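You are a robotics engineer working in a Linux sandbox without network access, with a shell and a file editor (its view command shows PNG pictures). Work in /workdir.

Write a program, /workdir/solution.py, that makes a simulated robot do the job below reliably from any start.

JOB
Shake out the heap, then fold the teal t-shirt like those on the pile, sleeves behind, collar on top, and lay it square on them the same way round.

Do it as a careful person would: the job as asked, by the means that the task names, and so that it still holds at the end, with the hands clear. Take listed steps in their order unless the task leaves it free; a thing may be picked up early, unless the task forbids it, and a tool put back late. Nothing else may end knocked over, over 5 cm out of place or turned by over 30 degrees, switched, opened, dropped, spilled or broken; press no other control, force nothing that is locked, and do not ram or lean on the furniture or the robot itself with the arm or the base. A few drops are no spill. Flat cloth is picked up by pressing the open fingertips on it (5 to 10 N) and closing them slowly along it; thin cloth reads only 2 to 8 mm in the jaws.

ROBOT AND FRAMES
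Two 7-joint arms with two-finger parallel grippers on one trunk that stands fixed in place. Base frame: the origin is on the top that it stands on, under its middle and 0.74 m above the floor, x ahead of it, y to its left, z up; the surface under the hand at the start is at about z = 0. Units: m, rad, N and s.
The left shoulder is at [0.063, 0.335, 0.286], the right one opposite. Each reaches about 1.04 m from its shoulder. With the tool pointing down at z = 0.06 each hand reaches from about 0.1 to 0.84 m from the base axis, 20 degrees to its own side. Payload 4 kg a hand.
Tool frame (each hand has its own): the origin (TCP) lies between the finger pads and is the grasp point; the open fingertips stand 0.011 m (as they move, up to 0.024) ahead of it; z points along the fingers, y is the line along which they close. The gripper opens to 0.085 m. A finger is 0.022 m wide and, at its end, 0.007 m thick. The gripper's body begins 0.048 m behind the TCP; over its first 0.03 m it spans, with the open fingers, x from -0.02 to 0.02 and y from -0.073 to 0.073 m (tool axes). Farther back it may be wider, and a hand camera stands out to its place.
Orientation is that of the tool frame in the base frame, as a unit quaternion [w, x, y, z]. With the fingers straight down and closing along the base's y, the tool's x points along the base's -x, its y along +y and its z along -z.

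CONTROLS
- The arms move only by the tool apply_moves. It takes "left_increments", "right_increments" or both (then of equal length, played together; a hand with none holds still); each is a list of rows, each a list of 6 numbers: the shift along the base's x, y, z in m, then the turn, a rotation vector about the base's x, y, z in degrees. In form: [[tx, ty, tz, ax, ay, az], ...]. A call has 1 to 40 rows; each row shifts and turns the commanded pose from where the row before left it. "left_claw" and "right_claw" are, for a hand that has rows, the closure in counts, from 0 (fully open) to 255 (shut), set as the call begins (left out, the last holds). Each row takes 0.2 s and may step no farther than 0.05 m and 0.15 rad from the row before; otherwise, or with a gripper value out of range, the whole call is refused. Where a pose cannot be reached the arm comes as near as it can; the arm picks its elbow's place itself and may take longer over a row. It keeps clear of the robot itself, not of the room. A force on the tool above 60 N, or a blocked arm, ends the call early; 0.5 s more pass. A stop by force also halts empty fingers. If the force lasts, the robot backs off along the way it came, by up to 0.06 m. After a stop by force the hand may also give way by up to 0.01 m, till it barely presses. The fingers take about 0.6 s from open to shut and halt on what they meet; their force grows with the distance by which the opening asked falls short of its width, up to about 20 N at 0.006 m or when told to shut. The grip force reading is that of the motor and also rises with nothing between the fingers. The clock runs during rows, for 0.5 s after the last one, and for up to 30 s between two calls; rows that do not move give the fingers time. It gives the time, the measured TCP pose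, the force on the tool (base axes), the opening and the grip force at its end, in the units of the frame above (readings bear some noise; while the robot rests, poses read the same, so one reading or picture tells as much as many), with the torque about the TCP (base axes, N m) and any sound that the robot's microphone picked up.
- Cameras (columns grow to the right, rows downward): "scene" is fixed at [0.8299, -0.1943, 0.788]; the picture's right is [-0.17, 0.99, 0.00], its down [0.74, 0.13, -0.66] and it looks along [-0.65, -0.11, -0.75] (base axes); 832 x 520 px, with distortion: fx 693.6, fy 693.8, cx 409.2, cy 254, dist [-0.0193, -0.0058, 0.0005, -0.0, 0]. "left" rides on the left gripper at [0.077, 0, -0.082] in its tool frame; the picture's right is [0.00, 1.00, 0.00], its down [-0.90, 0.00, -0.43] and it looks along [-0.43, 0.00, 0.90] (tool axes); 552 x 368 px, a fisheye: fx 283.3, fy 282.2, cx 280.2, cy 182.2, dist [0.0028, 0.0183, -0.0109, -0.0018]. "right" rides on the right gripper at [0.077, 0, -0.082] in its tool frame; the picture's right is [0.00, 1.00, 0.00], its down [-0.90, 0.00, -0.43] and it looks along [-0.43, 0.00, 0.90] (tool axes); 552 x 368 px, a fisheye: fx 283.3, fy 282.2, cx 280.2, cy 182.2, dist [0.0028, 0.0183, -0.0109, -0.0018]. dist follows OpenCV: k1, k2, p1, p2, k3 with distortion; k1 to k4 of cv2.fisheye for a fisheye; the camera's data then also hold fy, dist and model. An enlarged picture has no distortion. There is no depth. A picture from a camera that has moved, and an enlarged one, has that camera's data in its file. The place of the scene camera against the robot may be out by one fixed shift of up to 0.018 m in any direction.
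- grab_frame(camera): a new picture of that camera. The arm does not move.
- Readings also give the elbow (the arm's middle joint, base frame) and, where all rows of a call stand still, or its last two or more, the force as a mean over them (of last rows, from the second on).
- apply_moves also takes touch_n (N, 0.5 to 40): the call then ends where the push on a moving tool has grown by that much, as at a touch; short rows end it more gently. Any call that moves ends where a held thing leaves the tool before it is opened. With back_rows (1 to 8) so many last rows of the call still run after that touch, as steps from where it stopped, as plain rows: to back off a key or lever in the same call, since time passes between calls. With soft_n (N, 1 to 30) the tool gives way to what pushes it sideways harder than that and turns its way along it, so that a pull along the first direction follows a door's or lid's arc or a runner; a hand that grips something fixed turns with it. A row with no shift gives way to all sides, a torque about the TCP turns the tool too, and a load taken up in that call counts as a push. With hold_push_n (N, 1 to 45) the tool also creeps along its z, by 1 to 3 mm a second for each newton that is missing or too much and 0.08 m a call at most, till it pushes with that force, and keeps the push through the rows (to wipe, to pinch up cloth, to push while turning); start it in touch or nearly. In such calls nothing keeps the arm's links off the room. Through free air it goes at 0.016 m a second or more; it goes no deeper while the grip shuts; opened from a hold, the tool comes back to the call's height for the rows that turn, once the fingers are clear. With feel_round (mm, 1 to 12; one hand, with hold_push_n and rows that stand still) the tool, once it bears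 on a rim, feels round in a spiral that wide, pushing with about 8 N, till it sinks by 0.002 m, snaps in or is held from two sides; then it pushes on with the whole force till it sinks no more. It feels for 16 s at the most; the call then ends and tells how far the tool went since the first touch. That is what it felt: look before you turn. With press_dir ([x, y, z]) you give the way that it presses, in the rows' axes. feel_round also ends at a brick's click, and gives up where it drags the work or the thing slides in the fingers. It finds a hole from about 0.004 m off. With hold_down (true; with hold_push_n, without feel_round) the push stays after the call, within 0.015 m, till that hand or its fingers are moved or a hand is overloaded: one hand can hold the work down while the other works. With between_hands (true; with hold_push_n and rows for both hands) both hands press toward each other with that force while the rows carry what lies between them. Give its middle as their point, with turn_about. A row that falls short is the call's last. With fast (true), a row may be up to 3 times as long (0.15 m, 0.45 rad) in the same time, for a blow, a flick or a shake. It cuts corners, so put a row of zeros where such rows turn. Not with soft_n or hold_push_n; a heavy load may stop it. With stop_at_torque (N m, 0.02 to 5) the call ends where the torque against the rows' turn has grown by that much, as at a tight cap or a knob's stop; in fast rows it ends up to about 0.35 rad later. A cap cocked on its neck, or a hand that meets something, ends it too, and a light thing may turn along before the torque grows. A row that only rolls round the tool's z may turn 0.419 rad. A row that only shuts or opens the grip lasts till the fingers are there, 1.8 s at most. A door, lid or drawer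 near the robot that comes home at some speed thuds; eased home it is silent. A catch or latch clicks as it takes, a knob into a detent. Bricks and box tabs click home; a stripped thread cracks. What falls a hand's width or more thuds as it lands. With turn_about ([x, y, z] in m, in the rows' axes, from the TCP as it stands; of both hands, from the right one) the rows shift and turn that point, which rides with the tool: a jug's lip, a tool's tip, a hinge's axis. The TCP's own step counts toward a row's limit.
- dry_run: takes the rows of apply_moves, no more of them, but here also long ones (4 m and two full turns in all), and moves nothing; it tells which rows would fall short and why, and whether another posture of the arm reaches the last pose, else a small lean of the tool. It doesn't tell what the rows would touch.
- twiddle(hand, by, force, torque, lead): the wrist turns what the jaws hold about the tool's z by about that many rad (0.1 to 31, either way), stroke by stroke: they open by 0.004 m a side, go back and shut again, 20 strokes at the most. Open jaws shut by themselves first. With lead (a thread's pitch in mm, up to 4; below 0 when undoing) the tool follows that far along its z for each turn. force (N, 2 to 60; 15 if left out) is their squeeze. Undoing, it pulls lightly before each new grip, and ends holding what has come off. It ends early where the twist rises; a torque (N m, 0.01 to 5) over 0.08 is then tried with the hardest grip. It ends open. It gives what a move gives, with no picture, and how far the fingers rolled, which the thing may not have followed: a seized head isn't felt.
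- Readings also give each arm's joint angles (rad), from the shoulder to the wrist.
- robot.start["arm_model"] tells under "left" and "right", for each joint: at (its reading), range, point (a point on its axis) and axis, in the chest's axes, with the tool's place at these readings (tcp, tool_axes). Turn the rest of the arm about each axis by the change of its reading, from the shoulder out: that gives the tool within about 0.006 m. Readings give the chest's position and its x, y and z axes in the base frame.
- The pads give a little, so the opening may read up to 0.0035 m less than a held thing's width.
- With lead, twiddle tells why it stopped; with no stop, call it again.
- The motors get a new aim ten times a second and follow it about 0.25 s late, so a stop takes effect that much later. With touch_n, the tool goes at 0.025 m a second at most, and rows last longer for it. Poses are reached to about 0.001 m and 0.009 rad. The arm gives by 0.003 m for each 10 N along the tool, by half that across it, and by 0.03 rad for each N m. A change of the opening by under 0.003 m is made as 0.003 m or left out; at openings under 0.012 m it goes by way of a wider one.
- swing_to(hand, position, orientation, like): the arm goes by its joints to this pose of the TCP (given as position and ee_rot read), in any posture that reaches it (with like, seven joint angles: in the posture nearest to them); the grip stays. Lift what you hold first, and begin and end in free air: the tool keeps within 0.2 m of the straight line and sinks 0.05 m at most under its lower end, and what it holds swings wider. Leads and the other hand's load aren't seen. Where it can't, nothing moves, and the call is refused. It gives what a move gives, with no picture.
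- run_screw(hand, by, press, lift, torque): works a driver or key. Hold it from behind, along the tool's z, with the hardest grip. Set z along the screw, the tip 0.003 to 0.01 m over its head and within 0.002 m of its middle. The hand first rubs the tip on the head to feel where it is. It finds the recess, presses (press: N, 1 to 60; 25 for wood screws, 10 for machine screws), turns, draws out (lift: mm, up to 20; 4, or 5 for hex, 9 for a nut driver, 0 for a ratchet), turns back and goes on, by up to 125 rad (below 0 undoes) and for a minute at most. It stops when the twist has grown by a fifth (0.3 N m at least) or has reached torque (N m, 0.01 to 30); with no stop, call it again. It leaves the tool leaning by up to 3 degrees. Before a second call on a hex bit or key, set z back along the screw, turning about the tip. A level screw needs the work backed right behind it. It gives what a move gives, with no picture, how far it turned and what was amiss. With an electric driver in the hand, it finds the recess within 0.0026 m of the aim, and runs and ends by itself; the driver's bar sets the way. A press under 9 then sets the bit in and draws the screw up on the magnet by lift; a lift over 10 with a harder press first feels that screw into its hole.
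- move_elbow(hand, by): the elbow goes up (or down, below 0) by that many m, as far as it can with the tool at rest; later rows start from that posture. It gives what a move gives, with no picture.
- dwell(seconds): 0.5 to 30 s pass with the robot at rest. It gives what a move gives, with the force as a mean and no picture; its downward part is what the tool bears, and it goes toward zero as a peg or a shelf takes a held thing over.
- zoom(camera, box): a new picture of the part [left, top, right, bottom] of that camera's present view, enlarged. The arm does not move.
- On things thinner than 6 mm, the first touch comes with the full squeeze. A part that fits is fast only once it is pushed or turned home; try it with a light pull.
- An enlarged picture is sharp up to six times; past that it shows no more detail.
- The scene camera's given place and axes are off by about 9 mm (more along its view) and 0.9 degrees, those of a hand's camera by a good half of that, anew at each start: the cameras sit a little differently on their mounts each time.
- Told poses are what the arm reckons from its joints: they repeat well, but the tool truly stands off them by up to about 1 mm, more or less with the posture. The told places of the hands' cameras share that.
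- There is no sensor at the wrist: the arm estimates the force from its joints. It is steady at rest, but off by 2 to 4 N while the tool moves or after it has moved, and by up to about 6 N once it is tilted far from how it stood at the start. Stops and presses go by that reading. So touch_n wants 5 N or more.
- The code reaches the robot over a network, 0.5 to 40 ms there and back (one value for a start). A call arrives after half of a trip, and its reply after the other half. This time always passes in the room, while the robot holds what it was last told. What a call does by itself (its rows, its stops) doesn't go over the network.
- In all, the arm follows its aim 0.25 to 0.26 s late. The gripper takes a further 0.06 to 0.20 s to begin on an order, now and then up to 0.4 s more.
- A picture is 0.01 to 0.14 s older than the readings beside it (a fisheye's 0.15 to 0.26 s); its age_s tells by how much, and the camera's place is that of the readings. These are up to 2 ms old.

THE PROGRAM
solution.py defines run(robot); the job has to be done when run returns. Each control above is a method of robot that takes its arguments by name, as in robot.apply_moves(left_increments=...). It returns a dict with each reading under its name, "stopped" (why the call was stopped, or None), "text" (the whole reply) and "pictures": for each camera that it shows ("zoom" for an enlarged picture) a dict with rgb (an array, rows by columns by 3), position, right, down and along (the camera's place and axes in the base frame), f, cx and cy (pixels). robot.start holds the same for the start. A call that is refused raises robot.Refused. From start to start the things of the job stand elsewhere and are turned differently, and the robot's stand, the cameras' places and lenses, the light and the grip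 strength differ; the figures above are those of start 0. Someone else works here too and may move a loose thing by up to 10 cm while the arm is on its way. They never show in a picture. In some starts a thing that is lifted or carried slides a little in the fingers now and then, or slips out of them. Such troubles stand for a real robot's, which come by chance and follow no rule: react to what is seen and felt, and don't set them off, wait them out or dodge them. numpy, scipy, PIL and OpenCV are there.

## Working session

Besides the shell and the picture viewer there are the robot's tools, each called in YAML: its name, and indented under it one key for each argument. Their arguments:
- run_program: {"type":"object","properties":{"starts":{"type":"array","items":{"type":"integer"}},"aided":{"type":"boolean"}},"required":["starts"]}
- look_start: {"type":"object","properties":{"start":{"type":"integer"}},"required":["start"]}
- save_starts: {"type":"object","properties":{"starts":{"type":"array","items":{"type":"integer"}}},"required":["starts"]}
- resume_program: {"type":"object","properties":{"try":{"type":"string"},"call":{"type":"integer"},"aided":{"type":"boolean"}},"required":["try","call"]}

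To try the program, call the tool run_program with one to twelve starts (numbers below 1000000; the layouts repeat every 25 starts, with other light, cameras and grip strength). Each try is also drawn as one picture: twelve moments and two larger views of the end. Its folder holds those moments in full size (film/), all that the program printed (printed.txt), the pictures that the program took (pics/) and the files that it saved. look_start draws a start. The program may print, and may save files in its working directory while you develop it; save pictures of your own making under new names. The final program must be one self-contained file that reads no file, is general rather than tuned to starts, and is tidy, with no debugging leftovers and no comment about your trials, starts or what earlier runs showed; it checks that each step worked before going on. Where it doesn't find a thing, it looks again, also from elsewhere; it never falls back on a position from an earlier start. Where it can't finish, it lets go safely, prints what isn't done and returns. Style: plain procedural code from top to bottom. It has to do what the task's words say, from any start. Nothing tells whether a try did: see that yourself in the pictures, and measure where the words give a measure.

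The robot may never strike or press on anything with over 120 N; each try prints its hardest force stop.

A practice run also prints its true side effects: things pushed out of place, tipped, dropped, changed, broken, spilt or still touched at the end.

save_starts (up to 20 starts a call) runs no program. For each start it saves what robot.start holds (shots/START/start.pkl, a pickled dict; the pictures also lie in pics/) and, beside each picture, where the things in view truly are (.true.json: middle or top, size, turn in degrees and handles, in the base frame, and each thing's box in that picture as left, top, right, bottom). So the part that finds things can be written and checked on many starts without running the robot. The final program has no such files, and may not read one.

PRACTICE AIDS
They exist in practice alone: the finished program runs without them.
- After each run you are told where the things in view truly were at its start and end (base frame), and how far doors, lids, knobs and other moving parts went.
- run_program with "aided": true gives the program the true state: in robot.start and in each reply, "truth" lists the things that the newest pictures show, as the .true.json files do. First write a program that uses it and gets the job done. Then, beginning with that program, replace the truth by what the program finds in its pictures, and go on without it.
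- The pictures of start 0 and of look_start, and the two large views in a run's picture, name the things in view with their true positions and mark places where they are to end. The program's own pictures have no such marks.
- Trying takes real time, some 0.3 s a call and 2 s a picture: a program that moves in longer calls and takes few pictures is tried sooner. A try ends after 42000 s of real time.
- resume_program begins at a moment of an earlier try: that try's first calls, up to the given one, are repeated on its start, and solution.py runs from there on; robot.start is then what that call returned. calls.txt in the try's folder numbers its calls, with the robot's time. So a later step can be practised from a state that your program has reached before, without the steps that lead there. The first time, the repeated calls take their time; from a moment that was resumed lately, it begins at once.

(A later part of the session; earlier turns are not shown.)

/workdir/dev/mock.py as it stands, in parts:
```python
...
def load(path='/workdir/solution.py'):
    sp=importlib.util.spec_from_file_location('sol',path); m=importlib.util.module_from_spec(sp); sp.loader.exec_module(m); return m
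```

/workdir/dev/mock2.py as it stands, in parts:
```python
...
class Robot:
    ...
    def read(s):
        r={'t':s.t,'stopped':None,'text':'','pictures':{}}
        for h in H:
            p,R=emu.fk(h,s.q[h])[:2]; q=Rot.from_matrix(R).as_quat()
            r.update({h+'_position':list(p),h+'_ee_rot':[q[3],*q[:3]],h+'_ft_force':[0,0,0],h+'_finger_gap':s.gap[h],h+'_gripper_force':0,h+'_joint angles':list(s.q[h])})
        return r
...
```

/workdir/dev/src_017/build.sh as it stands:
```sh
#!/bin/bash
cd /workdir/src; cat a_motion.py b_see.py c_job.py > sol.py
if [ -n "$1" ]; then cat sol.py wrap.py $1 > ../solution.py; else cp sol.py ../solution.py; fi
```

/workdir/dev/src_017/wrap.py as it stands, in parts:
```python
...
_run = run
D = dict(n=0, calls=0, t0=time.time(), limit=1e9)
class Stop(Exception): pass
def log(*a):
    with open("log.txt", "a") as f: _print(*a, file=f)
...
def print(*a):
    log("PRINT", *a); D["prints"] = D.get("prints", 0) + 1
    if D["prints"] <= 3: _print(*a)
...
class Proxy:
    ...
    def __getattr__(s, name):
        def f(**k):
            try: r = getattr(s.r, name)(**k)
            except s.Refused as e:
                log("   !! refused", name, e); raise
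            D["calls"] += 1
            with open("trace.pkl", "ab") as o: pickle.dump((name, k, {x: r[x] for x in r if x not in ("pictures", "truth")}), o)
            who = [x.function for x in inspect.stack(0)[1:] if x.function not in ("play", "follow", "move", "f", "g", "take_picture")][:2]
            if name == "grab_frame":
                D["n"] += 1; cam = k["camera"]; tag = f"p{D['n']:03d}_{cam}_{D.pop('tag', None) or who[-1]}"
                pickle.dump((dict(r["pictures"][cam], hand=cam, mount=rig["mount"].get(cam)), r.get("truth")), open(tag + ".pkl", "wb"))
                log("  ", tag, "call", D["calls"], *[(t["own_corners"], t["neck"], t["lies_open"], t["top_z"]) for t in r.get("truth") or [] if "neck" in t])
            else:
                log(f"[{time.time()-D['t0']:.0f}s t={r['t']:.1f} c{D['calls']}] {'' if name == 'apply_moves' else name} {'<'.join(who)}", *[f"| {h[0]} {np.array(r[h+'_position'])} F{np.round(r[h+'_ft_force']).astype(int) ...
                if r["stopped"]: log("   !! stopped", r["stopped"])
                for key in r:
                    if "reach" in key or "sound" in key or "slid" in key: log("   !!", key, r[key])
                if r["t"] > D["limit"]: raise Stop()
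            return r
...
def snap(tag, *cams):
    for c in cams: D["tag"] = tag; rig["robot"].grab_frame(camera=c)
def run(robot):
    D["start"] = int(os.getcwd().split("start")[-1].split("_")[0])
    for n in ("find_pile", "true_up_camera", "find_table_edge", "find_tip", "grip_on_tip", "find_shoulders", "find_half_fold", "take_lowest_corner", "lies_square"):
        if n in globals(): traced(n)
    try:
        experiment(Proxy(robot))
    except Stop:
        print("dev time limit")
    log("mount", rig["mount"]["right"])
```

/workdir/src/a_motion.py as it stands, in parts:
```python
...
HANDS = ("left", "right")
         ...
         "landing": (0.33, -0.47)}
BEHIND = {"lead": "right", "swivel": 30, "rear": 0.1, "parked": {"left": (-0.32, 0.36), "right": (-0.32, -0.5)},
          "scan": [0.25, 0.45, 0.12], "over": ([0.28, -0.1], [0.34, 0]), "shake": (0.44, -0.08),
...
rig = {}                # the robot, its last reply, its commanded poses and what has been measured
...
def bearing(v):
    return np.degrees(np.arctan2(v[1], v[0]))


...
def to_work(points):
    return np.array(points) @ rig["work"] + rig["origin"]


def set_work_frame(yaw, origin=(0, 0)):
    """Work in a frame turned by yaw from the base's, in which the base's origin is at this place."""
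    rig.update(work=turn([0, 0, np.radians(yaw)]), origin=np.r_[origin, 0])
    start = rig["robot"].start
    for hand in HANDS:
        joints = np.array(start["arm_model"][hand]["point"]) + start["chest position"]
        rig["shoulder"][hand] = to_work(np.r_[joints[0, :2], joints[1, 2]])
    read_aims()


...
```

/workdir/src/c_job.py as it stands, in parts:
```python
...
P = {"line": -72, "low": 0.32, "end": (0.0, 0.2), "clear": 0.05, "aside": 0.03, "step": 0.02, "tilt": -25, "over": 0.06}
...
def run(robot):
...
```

```bash
cd /workdir/src; python3 - <<'E'
s=open('c_job.py').read()
def rep(a,b,n=1):
    global s
    assert s.count(a)==n,(a,s.count(a)); s=s.replace(a,b)
rep('''    for hand in HANDS:
        now = np.array(''','''    for hand in HANDS[::-1]:
        now = np.array(''')
open('c_job.py','w').write(s)
s=open('a_motion.py').read()
rep('"right": (-0.32, -0.5)','"right": (-0.42, -0.42)')
open('a_motion.py','w').write(s)
s=open('wrap.py').read()
rep('''pickle.dump((dict(r["pictures"][cam], hand=cam, mount=rig["mount"].get(cam)), r.get("truth")), open(tag + ".pkl", "wb"))
                log("  ", tag, "call", D["calls"], *[(t["own_corners"], t["neck"], t["lies_open"], t["top_z"]) for t in r.get("truth") or [] if "neck" in t])''',
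'''p = r["pictures"][cam]; p = dict(p, hand=cam, mount=rig["mount"].get(cam), position=to_work(p["position"]), **{n: np.array(p[n]) @ rig["work"] for n in ("right", "down", "along")})
                p["rig"] = {n: v for n, v in rig.items() if n not in ("robot", "reply")}
                T = [dict(t, **{n: np.round(to_work(np.c_[t[n], np.zeros(len(t[n]))] if np.shape(t[n])[-1] == 2 else t[n]), 3).tolist() for n in ("own_corners", "neck", "centre", "corners") if n in t}, **({"yaw": (t["yaw"] - bearing(rig["work"][:, 0])) % 180} if t.get("yaw") is not None else {})) for t in r.get("truth") or []]
                pickle.dump((p, T), open(tag + ".pkl", "wb"))
                log("  ", tag, "call", D["calls"])''')
rep('''{np.array(r[h+'_position'])}''','''{to_work(r[h+'_position'])}''')
rep('''"find_half_fold", ''','''"find_half_fold", "find_overhang", ''')
rep('''"f", "g", "take_picture")''','''"f", "g", "take_picture", "look_beside")''')
open('wrap.py','w').write(s)
E
cat > x2.py <<'E'
def experiment(robot):
    global move, find_shoulders, find_overhang, pick_up, lies_square
    D["limit"] = 265
    k = D["start"] // 25 % 4; lay = D["start"] % 25
    _move, _sh, _ov, _pick, _sq = move, find_shoulders, find_overhang, pick_up, lies_square
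    seen = {}
    def count(name):
        seen[name] = seen.get(name, 0) + 1
        return seen[name]
    if lay in (2, 3, 6, 18):
        P.update([{}, {"line": -80}, {"low": 0.24}][k])
        if lay in (3, 18): P.update(end=(0.05, 0.17), step=0.035)
        log("P", P)
        def move(ways, speed=0.45, gaps=None):
            _move(ways, speed, gaps)
            who = inspect.stack(0)[1].function
            if who in ("shake", "shake_out", "fold_in_half", "fold_onto_pile"): snap(who + str(count(who)), "scene", *(["right"] if who == "fold_in_half" else []))
        def find_shoulders(*a):
            r = _sh(*a)
            if r is None: raise Stop()
            return r
        def find_overhang(*a):
            r = _ov(*a); pile = rig["pile"]
            if r and abs(r["length"] - 0.357) < 0.019: return r
            log("BLIND")
            return {"fold": np.array([pile["middle"][0] + pile["length"] / 2 - 0.022, pile["near"] + P["over"] + 0.015]), "yaw": 0, "length": 0.357, "skew": 0}
        def lies_square(): _sq(); return True
    else:
        def find_shoulders(*a):
            r = _sh(*a)
            if count("sh") == 1: return None
            if r: raise Stop()
    _run(robot)
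E
./build.sh x2.py; python3 ../dev/names.py; cd ../dev; for a in "6 0.144 -3" "18 0.09 6" "0 0.144 6" "5 0.066 -3"; do python3 mock2.py $a q; done; python3 - <<'E'
import sys,os,pickle,glob; sys.path.insert(0,'/workdir/dev')
from mock2 import *
os.makedirs('/tmp/m_start602',exist_ok=True); os.chdir('/tmp/m_start602')
for st in (2,5):
    m=load(); r=Robot(st,True); fs=iter(sorted(glob.glob('/workdir/runs/017_start405/p0*.pkl')))
    def grab(camera):
        p,T=pickle.load(open(next(fs),'rb')); x=r.read(); x.update(pictures={camera:p},truth=T)
        if st==2:
            R=emu.RZ(135); p.update(position=R@(np.array(p['position'])-[.2,-.4,0]),**{n:R@p[n] for n in('right','down','along')})
        return x
    if st==2: fs=iter([sorted(glob.glob('/workdir/runs/017_start405/p0*.pkl'))[i] for i in (0,0,1,2,3,4,5,6,6,7,7,7,7,7,7,7,7,7,7,7,7,7,7)])
    else: os.makedirs('/tmp/m_start605',exist_ok=True); os.chdir('/tmp/m_start605'); m.experiment=m._run
    r.grab_frame=grab; os.system('rm -f *')
    try: m.run(r)
    except StopIteration: pass
    os.system('grep -E "\\->|PRINT" log.txt | cut -c1-150|head -20'); print()
E
```

```text
unused: []
6 0.144 -3.0 t 142

18 0.09 6.0 t 147

0 0.144 6.0 t 126

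5 0.066 -3.0 t 127
 69 t=121.5 untwist      swing d0.45 off0.00 BAD gap -0.02 wall 0.12 mast 0.242 0.033 lim j4 0.87 j6 0.64 [0.52 0.21 0.17] 2 [0.4 0.5 0.2 1.7 -0.2 1. -0.1] [0.27 0.22 0.17] 4 [1.2 0.7 -0.  1.2 -0.1 1.2 -1.2] <<<<
  -> find_pile {'middle': [0.4852, 0.2462], 'yaw': -44.6352, 'length': 0.3386, 'width': 0.2634, 'top': 0.04, 'print': [[0.4709, 0.2114], [0.5255, 0.26
  -> find_pile {'middle': [0.365, 0.1201], 'yaw': 0.0001, 'length': 0.3379, 'width': 0.2639, 'top': 0.04, 'print': [[0.3792, 0.0851], [0.3812, 0.1609]
  -> true_up_camera 0.0347
  -> find_pile {'middle': [0.3704, 0.118], 'yaw': -0.0, 'length': 0.3471, 'width': 0.268, 'top': 0.0347, 'print': [[0.3845, 0.0825], [0.3866, 0.16]], 
  -> find_table_edge 0.568
  -> find_pile {'middle': [0.3692, 0.1089], 'yaw': -0.6516, 'length': 0.3468, 'width': 0.2889, 'top': 0.0347, 'print': [[0.3843, 0.0815], [0.3867, 0.1
  -> find_pile {'middle': [0.3692, 0.1089], 'yaw': -0.6516, 'length': 0.3468, 'width': 0.2889, 'top': 0.0347, 'print': [[0.3843, 0.0815], [0.3867, 0.1
  -> find_tip [0.226, -0.216]
  -> grip_on_tip [0.2448, -0.2282, 130]
  -> grip_on_tip [0.4463, -0.1115, 80]
  -> take_lowest_corner 0.6857
  -> find_pile None
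  -> find_shoulders None
PRINT dev time limit
  -> find_pile {'middle': [0.3686, 0.1177], 'yaw': 0.366, 'length': 0.3387, 'width': 0.2629, 'top': 0.04, 'print': [[0.3835, 0.0825], [0.3849, 0.1583]
  -> true_up_camera 0.0348
  -> find_pile {'middle': [0.3742, 0.1155], 'yaw': 0.4661, 'length': 0.3468, 'width': 0.2688, 'top': 0.0348, 'print': [[0.3888, 0.0796], [0.3904, 0.15
  -> find_table_edge 0.574
  -> find_pile {'middle': [0.3731, 0.106], 'yaw': -0.0, 'length': 0.3458, 'width': 0.288, 'top': 0.0348, 'print': [[0.3886, 0.0788], [0.3904, 0.1558]]
  -> find_pile {'middle': [0.3731, 0.106], 'yaw': -0.0, 'length': 0.3458, 'width': 0.288, 'top': 0.0348, 'print': [[0.3886, 0.0788], [0.3904, 0.1558]]
  -> find_tip [0.232, -0.22]
  -> grip_on_tip [0.2509, -0.232, 130]
  -> grip_on_tip [0.4006, -0.2082, 90]
  -> take_lowest_corner 0.6874
  -> find_pile {'middle': [0.3757, 0.1043], 'yaw': -0.6427, 'length': 0.3444, 'width': 0.291, 'top': 0.0348, 'print': [[0.3887, 0.0787], [0.3902, 0.15
  -> find_shoulders {'right': [0.5021, -0.4522, -77.6963], 'left': [0.2391, -0.1442, -23.7869]}
  -> find_pile {'middle': [0.3759, 0.1042], 'yaw': -0.6229, 'length': 0.345, 'width': 0.2922, 'top': 0.0348, 'print': [[0.3887, 0.0785], [0.3903, 0.15
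  -> find_half_fold {'fold': [0.5132, -0.3881], 'yaw': 0.6001, 'length': 0.3537, 'skew': 0.0129}
  -> find_pile {'middle': [0.3732, 0.1164], 'yaw': -0.0, 'length': 0.3495, 'width': 0.2704, 'top': 0.0348, 'print': [[0.3887, 0.0787], [0.3904, 0.1558
  -> find_pile {'middle': [0.3627, 0.115], 'yaw': -0.4742, 'length': 0.3626, 'width': 0.2791, 'top': 0.0448, 'print': [[0.378, 0.0748], [0.3828, 0.157
  -> lies_square True
PRINT The shirt lies folded on the pile.
dev time limit

The shirt lies folded on the pile.
```

run_program:
  starts: [602,603,606,618,627,628,631,643,656,668,609,613]
  aided: true

```text
start 602: the program ran to its end; ended at 18 s after 8 calls; force stops 6, the hardest at 100 N; side effects: none; picture: runs/018_start602/film.png
truly, at the start (base frame, m): teal t-shirt middle [-0.188, 0.038, 0.041], its own corners (two of the hem, then the upper outer ends) [[-0.246, -0.038, 0.009], [-0.198, 0.06, 0.001], [-0.173, -0.099, 0.008], [-0.287, 0.03, 0.001]], the middle of its top edge [-0.088, 0.089, 0.004], 12% lying open
truly, at the end (base frame, m): teal t-shirt middle [-0.188, 0.038, 0.041], its own corners (two of the hem, then the upper outer ends) [[-0.246, -0.038, 0.009], [-0.198, 0.06, 0.001], [-0.173, -0.099, 0.008], [-0.287, 0.03, 0.001]], the middle of its top edge [-0.088, 0.089, 0.004], 12% lying open
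A step failed: stopped (right hand): the force on the tool passed its limit at 100 N (the readings are from after the stop); the commanded pose is now the measured one
A step failed: stopped (right hand): the force on the tool passed its limit at 70 N (the readings are from after the stop); the commanded pose is now the measured one
A step failed: stopped (right hand): the force on the tool passed its limit at 81 N (the readings are from after the stop); the commanded pose is now the measured one

start 603: the program ran to its end; ended at 19 s after 9 calls; force stops 6, the hardest at 98 N; side effects: none; picture: runs/018_start603/film.png
truly, at the start (base frame, m): teal t-shirt middle [-0.188, 0.038, 0.041], its own corners (two of the hem, then the upper outer ends) [[-0.246, -0.038, 0.009], [-0.198, 0.06, 0.001], [-0.173, -0.099, 0.008], [-0.287, 0.03, 0.001]], the middle of its top edge [-0.088, 0.089, 0.004], 12% lying open
truly, at the end (base frame, m): teal t-shirt middle [-0.188, 0.038, 0.041], its own corners (two of the hem, then the upper outer ends) [[-0.246, -0.038, 0.009], [-0.198, 0.06, 0.001], [-0.173, -0.099, 0.008], [-0.287, 0.03, 0.001]], the middle of its top edge [-0.088, 0.089, 0.004], 12% lying open
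A step failed: stopped (right hand): the force on the tool passed its limit at 88 N (the readings are from after the stop); the commanded pose is now the measured one
A step failed: stopped (right hand): the force on the tool passed its limit at 78 N (the readings are from after the stop); the commanded pose is now the measured one
A step failed: stopped (right hand): the force on the tool passed its limit at 98 N (the readings are from after the stop); the commanded pose is now the measured one

start 606: the program ran to its end; ended at 16 s after 9 calls; force stops 6, the hardest at 75 N; side effects: none; picture: runs/018_start606/film.png
truly, at the start (base frame, m): teal t-shirt middle [-0.188, 0.038, 0.041], its own corners (two of the hem, then the upper outer ends) [[-0.246, -0.038, 0.009], [-0.198, 0.06, 0.001], [-0.173, -0.099, 0.008], [-0.287, 0.03, 0.001]], the middle of its top edge [-0.088, 0.089, 0.004], 12% lying open
truly, at the end (base frame, m): teal t-shirt middle [-0.188, 0.038, 0.041], its own corners (two of the hem, then the upper outer ends) [[-0.246, -0.038, 0.009], [-0.198, 0.06, 0.001], [-0.173, -0.099, 0.008], [-0.287, 0.03, 0.001]], the middle of its top edge [-0.088, 0.089, 0.004], 12% lying open
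A step failed: stopped (right hand): the force on the tool passed its limit at 61 N (the readings are from after the stop); the commanded pose is now the measured one
A step failed: stopped (right hand): the force on the tool passed its limit at 64 N (the readings are from after the stop); the commanded pose is now the measured one
A step failed: stopped (right hand): the force on the tool passed its limit at 75 N (the readings are from after the stop); the commanded pose is now the measured one

start 618: the program ran to its end; ended at 19 s after 9 calls; force stops 6, the hardest at 128 N; side effects: none; picture: runs/018_start618/film.png
truly, at the start (base frame, m): teal t-shirt middle [-0.188, 0.038, 0.041], its own corners (two of the hem, then the upper outer ends) [[-0.246, -0.038, 0.009], [-0.198, 0.06, 0.001], [-0.173, -0.099, 0.008], [-0.287, 0.03, 0.001]], the middle of its top edge [-0.088, 0.089, 0.004], 12% lying open
truly, at the end (base frame, m): teal t-shirt middle [-0.188, 0.038, 0.041], its own corners (two of the hem, then the upper outer ends) [[-0.246, -0.038, 0.009], [-0.198, 0.06, 0.001], [-0.173, -0.099, 0.008], [-0.287, 0.03, 0.001]], the middle of its top edge [-0.088, 0.089, 0.004], 12% lying open
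A step failed: stopped (right hand): the force on the tool passed its limit at 86 N (the readings are from after the stop); the commanded pose is now the measured one
A step failed: stopped (right hand): the force on the tool passed its limit at 128 N (the readings are from after the stop); the commanded pose is now the measured one
A step failed: stopped (right hand): the force on the tool passed its limit at 68 N (the readings are from after the stop); the commanded pose is now the measured one

start 627: the program ran to its end; ended at 19 s after 9 calls; force stops 6, the hardest at 92 N; side effects: none; picture: runs/018_start627/film.png
truly, at the start (base frame, m): teal t-shirt middle [-0.188, 0.038, 0.041], its own corners (two of the hem, then the upper outer ends) [[-0.246, -0.038, 0.009], [-0.198, 0.06, 0.001], [-0.173, -0.099, 0.008], [-0.287, 0.03, 0.001]], the middle of its top edge [-0.088, 0.089, 0.004], 12% lying open
truly, at the end (base frame, m): teal t-shirt middle [-0.188, 0.038, 0.041], its own corners (two of the hem, then the upper outer ends) [[-0.246, -0.038, 0.009], [-0.198, 0.06, 0.001], [-0.173, -0.099, 0.008], [-0.287, 0.03, 0.001]], the middle of its top edge [-0.088, 0.089, 0.004], 12% lying open
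A step failed: stopped (right hand): the force on the tool passed its limit at 91 N (the readings are from after the stop); the commanded pose is now the measured one
A step failed: stopped (right hand): the force on the tool passed its limit at 92 N (the readings are from after the stop); the commanded pose is now the measured one
A step failed: stopped (right hand): the force on the tool passed its limit at 75 N (the readings are from after the stop); the commanded pose is now the measured one

start 628: the program ran to its end; ended at 19 s after 8 calls; force stops 6, the hardest at 89 N; side effects: none; picture: runs/018_start628/film.png
truly, at the start (base frame, m): teal t-shirt middle [-0.188, 0.038, 0.041], its own corners (two of the hem, then the upper outer ends) [[-0.246, -0.038, 0.009], [-0.198, 0.06, 0.001], [-0.173, -0.099, 0.008], [-0.287, 0.03, 0.001]], the middle of its top edge [-0.088, 0.089, 0.004], 12% lying open
truly, at the end (base frame, m): teal t-shirt middle [-0.188, 0.038, 0.041], its own corners (two of the hem, then the upper outer ends) [[-0.246, -0.038, 0.009], [-0.198, 0.06, 0.001], [-0.173, -0.099, 0.008], [-0.287, 0.03, 0.001]], the middle of its top edge [-0.088, 0.089, 0.004], 12% lying open
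A step failed: stopped (right hand): the force on the tool passed its limit at 89 N (the readings are from after the stop); the commanded pose is now the measured one
A step failed: stopped (right hand): the force on the tool passed its limit at 62 N (the readings are from after the stop); the commanded pose is now the measured one
A step failed: stopped (right hand): the force on the tool passed its limit at 66 N (the readings are from after the stop); the commanded pose is now the measured one

start 631: the program ran to its end; ended at 18 s after 8 calls; force stops 6, the hardest at 84 N; side effects: none; picture: runs/018_start631/film.png
truly, at the start (base frame, m): teal t-shirt middle [-0.188, 0.038, 0.041], its own corners (two of the hem, then the upper outer ends) [[-0.246, -0.038, 0.009], [-0.198, 0.06, 0.001], [-0.173, -0.099, 0.008], [-0.287, 0.03, 0.001]], the middle of its top edge [-0.088, 0.089, 0.004], 12% lying open
truly, at the end (base frame, m): teal t-shirt middle [-0.188, 0.038, 0.041], its own corners (two of the hem, then the upper outer ends) [[-0.246, -0.038, 0.009], [-0.198, 0.06, 0.001], [-0.173, -0.099, 0.008], [-0.287, 0.03, 0.001]], the middle of its top edge [-0.088, 0.089, 0.004], 12% lying open
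A step failed: stopped (right hand): the force on the tool passed its limit at 84 N (the readings are from after the stop); the commanded pose is now the measured one
A step failed: stopped (right hand): the force on the tool passed its limit at 65 N (the readings are from after the stop); the commanded pose is now the measured one
A step failed: stopped (right hand): the force on the tool passed its limit at 68 N (the readings are from after the stop); the commanded pose is now the measured one

start 643: the program ran to its end; ended at 19 s after 8 calls; force stops 6, the hardest at 118 N; side effects: none; picture: runs/018_start643/film.png
truly, at the start (base frame, m): teal t-shirt middle [-0.188, 0.038, 0.041], its own corners (two of the hem, then the upper outer ends) [[-0.246, -0.038, 0.009], [-0.198, 0.06, 0.001], [-0.173, -0.099, 0.008], [-0.287, 0.03, 0.001]], the middle of its top edge [-0.088, 0.089, 0.004], 12% lying open
truly, at the end (base frame, m): teal t-shirt middle [-0.188, 0.038, 0.041], its own corners (two of the hem, then the upper outer ends) [[-0.246, -0.038, 0.009], [-0.198, 0.06, 0.001], [-0.173, -0.099, 0.008], [-0.287, 0.03, 0.001]], the middle of its top edge [-0.088, 0.089, 0.004], 12% lying open
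A step failed: stopped (right hand): the force on the tool passed its limit at 93 N (the readings are from after the stop); the commanded pose is now the measured one
A step failed: stopped (right hand): the force on the tool passed its limit at 118 N (the readings are from after the stop); the commanded pose is now the measured one
A step failed: stopped (right hand): the force on the tool passed its limit at 67 N (the readings are from after the stop); the commanded pose is now the measured one

start 656: the program ran to its end; ended at 18 s after 8 calls; force stops 6, the hardest at 95 N; side effects: none; picture: runs/018_start656/film.png
truly, at the start (base frame, m): teal t-shirt middle [-0.188, 0.038, 0.041], its own corners (two of the hem, then the upper outer ends) [[-0.246, -0.038, 0.009], [-0.198, 0.06, 0.001], [-0.173, -0.099, 0.008], [-0.287, 0.03, 0.001]], the middle of its top edge [-0.088, 0.089, 0.004], 12% lying open
truly, at the end (base frame, m): teal t-shirt middle [-0.188, 0.038, 0.041], its own corners (two of the hem, then the upper outer ends) [[-0.246, -0.038, 0.009], [-0.198, 0.06, 0.001], [-0.173, -0.099, 0.008], [-0.287, 0.03, 0.001]], the middle of its top edge [-0.088, 0.089, 0.004], 12% lying open
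A step failed: stopped (right hand): the force on the tool passed its limit at 83 N (the readings are from after the stop); the commanded pose is now the measured one
A step failed: stopped (right hand): the force on the tool passed its limit at 95 N (the readings are from after the stop); the commanded pose is now the measured one
A step failed: stopped (right hand): the force on the tool passed its limit at 75 N (the readings are from after the stop); the commanded pose is now the measured one

start 668: the program ran to its end; ended at 19 s after 9 calls; force stops 6, the hardest at 84 N; side effects: none; picture: runs/018_start668/film.png
truly, at the start (base frame, m): teal t-shirt middle [-0.188, 0.038, 0.041], its own corners (two of the hem, then the upper outer ends) [[-0.246, -0.038, 0.009], [-0.198, 0.06, 0.001], [-0.173, -0.099, 0.008], [-0.287, 0.03, 0.001]], the middle of its top edge [-0.088, 0.089, 0.004], 12% lying open
truly, at the end (base frame, m): teal t-shirt middle [-0.188, 0.038, 0.041], its own corners (two of the hem, then the upper outer ends) [[-0.246, -0.038, 0.009], [-0.198, 0.06, 0.001], [-0.173, -0.099, 0.008], [-0.287, 0.03, 0.001]], the middle of its top edge [-0.088, 0.089, 0.004], 12% lying open
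A step failed: stopped (right hand): the force on the tool passed its limit at 78 N (the readings are from after the stop); the commanded pose is now the measured one
A step failed: stopped (right hand): the force on the tool passed its limit at 84 N (the readings are from after the stop); the commanded pose is now the measured one
A step failed: stopped (right hand): the force on the tool passed its limit at 64 N (the readings are from after the stop); the commanded pose is now the measured one

start 609: the program ran to its end; ended at 204 s after 101 calls; force stops 0; side effects: none; picture: runs/018_start609/film.png
truly, at the start (base frame, m): teal t-shirt middle [0.36, -0.294, 0.041], its own corners (two of the hem, then the upper outer ends) [[0.347, -0.199, 0.009], [0.382, -0.302, 0.001], [0.253, -0.208, 0.008], [0.424, -0.218, 0.001]], the middle of its top edge [0.325, -0.4, 0.004], 12% lying open; folded teal t-shirt middle [0.369, 0.116, 0.029], turned 91.0 degrees; folded teal t-shirt middle [0.352, 0.111, 0.009], turned 88.0 degrees
truly, at the end (base frame, m): teal t-shirt middle [0.226, -0.494, 0.007], its own corners (two of the hem, then the upper outer ends) [[0.418, -0.561, 0.016], [0.084, -0.74, 0.015], [0.449, -0.732, 0.004], [0.145, -0.088, 0.001]], the middle of its top edge [0.412, -0.353, 0.002], 58% lying open; folded teal t-shirt middle [0.369, 0.116, 0.029], turned 91.0 degrees; folded teal t-shirt middle [0.352, 0.111, 0.009], turned 88.0 degrees
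dev time limit

start 613: the program ran to its end; ended at 199 s after 101 calls; force stops 0; side effects: none; picture: runs/018_start613/film.png
truly, at the start (base frame, m): teal t-shirt middle [0.36, -0.294, 0.041], its own corners (two of the hem, then the upper outer ends) [[0.347, -0.199, 0.009], [0.382, -0.302, 0.001], [0.253, -0.208, 0.008], [0.424, -0.218, 0.001]], the middle of its top edge [0.325, -0.4, 0.004], 12% lying open; folded teal t-shirt middle [0.362, 0.129, 0.029], turned 87.0 degrees; folded teal t-shirt middle [0.346, 0.129, 0.009], turned 85.0 degrees
truly, at the end (base frame, m): teal t-shirt middle [0.227, -0.498, 0.007], its own corners (two of the hem, then the upper outer ends) [[0.428, -0.573, 0.006], [0.035, -0.727, 0.001], [0.438, -0.739, 0.003], [0.141, -0.094, 0.003]], the middle of its top edge [0.413, -0.357, 0.002], 55% lying open; folded teal t-shirt middle [0.362, 0.129, 0.029], turned 87.0 degrees; folded teal t-shirt middle [0.346, 0.129, 0.009], turned 85.0 degrees
dev time limit
```

```bash
cd /workdir; ls runs/018_start602; cat dev/lg.sh; dev/lg.sh 018_start602 | cut -c1-260 | head -60
```

```text
calls.txt
film
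film.png
log.txt
pics
printed.txt
solution.py
trace.pkl
#!/bin/bash
# compact log
grep -v "new keys" /workdir/runs/$1/log.txt | awk '{k=$0; sub(/^\[[^]]*\]/,"",k); gsub(/F\[[^]]*\]/,"",k); if (k!=p) print; p=k}' | sed -e 's/F\[[^]]*\] //g' -e 's/  */ /g' | cut -c1-${2:-260}
P {'line': -72, 'low': 0.32, 'end': (0.0, 0.2), 'clear': 0.05, 'aside': 0.03, 'step': 0.02, 'tilt': -25, 'over': 0.06}
[3s t=4.0 c1] swing_to swing<swing_to_joints | l [-0.402 -0.482 0.333] g85.2/0 q[ 0. 0.2 0.5 1.6 -0.1 1.4 -2.6] | r [-0.441 -0.063 0.72 ] g85.2/0 q[ 0.8 0. 0. 1. -0. 1. 1.2]
[5s t=8.2 c2] swing_to swing<swing_to_joints | l [-0.402 -0.482 0.333] g85.2/0 q[ 0. 0.2 0.5 1.6 -0.1 1.4 -2.6] | r [-0.044 0.245 1.306] g85.2/0 q[ 0.7 -0.1 -0.3 0.5 0.2 -0.3 -0.1]
[8s t=11.0 c3] swing_to swing<swing_to_joints | l [-0.402 -0.481 0.333] g85.2/0 q[ 0. 0.2 0.5 1.6 -0.1 1.4 -2.6] | r [0.026 0.158 1.294] g83.6/0 q[ 0.7 -0. -1.1 0.4 0.3 -0.2 0. ]
 !! stopped stopped (right hand): the force on the tool passed its limit at 100 N (the readings are from after the stop); the commanded pose is now the measured one
PRINT A step failed: stopped (right hand): the force on the tool passed its limit at 100 N (the readings are from after the stop); the commanded pose is now the measured one
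[9s t=12.6 c4] swing_to swing<swing_to_joints | l [-0.402 -0.482 0.333] g85.2/0 q[ 0. 0.2 0.5 1.6 -0.1 1.4 -2.6] | r [0.011 0.176 1.29 ] g84.8/0 q[ 0.3 -0.2 -0.9 0.5 -0.2 -0.3 0.1]
 !! stopped stopped (right hand): the force on the tool passed its limit at 70 N (the readings are from after the stop); the commanded pose is now the measured one
PRINT A step failed: stopped (right hand): the force on the tool passed its limit at 70 N (the readings are from after the stop); the commanded pose is now the measured one
[10s t=14.0 c5] swing_to swing<swing_to_joints | l [-0.402 -0.482 0.333] g85.2/0 q[ 0. 0.2 0.5 1.6 -0.1 1.4 -2.6] | r [0.008 0.183 1.285] g85.2/0 q[ 0.3 -0.2 -0.8 0.6 -0.2 -0.3 0.1]
 !! stopped stopped (right hand): the force on the tool passed its limit at 81 N (the readings are from after the stop); the commanded pose is now the measured one
PRINT A step failed: stopped (right hand): the force on the tool passed its limit at 81 N (the readings are from after the stop); the commanded pose is now the measured one
[12s t=15.4 c6] swing_to swing<swing_to_joints | l [-0.402 -0.482 0.333] g85.2/0 q[ 0. 0.2 0.5 1.6 -0.1 1.4 -2.6] | r [0.006 0.19 1.282] g85.2/0 q[ 0.2 -0.3 -0.7 0.6 -0.3 -0.3 0.1]
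 !! stopped stopped (right hand): the force on the tool passed its limit at 64 N (the readings are from after the stop); the commanded pose is now the measured one
PRINT A step failed: stopped (right hand): the force on the tool passed its limit at 64 N (the readings are from after the stop); the commanded pose is now the measured one
[13s t=16.6 c7] swing_to swing<swing_to_joints | l [-0.402 -0.481 0.333] g85.2/0 q[ 0. 0.2 0.5 1.6 -0.1 1.4 -2.6] | r [0.004 0.194 1.279] g85.2/1 q[ 0.1 -0.3 -0.7 0.6 -0.4 -0.4 0.1]
 !! stopped stopped (right hand): the force on the tool passed its limit at 78 N (the readings are from after the stop); the commanded pose is now the measured one
PRINT A step failed: stopped (right hand): the force on the tool passed its limit at 78 N (the readings are from after the stop); the commanded pose is now the measured one
[14s t=18.4 c8] swing_to swing<swing_to_joints | l [-0.402 -0.481 0.333] g85.2/0 q[ 0. 0.2 0.5 1.6 -0.1 1.4 -2.6] | r [-0.024 0.278 1.306] g85.2/0 q[ 0.5 -0.2 -0.3 0.5 0. -0.4 0. ]
 !! stopped stopped (right hand): the force on the tool passed its limit at 63 N (the readings are from after the stop); the commanded pose is now the measured one
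PRINT A step failed: stopped (right hand): the force on the tool passed its limit at 63 N (the readings are from after the stop); the commanded pose is now the measured one
PRINT Not done: the shirt does not lie neatly folded on the pile.
mount [0. 0. 0. 0. 0. 0.]
```

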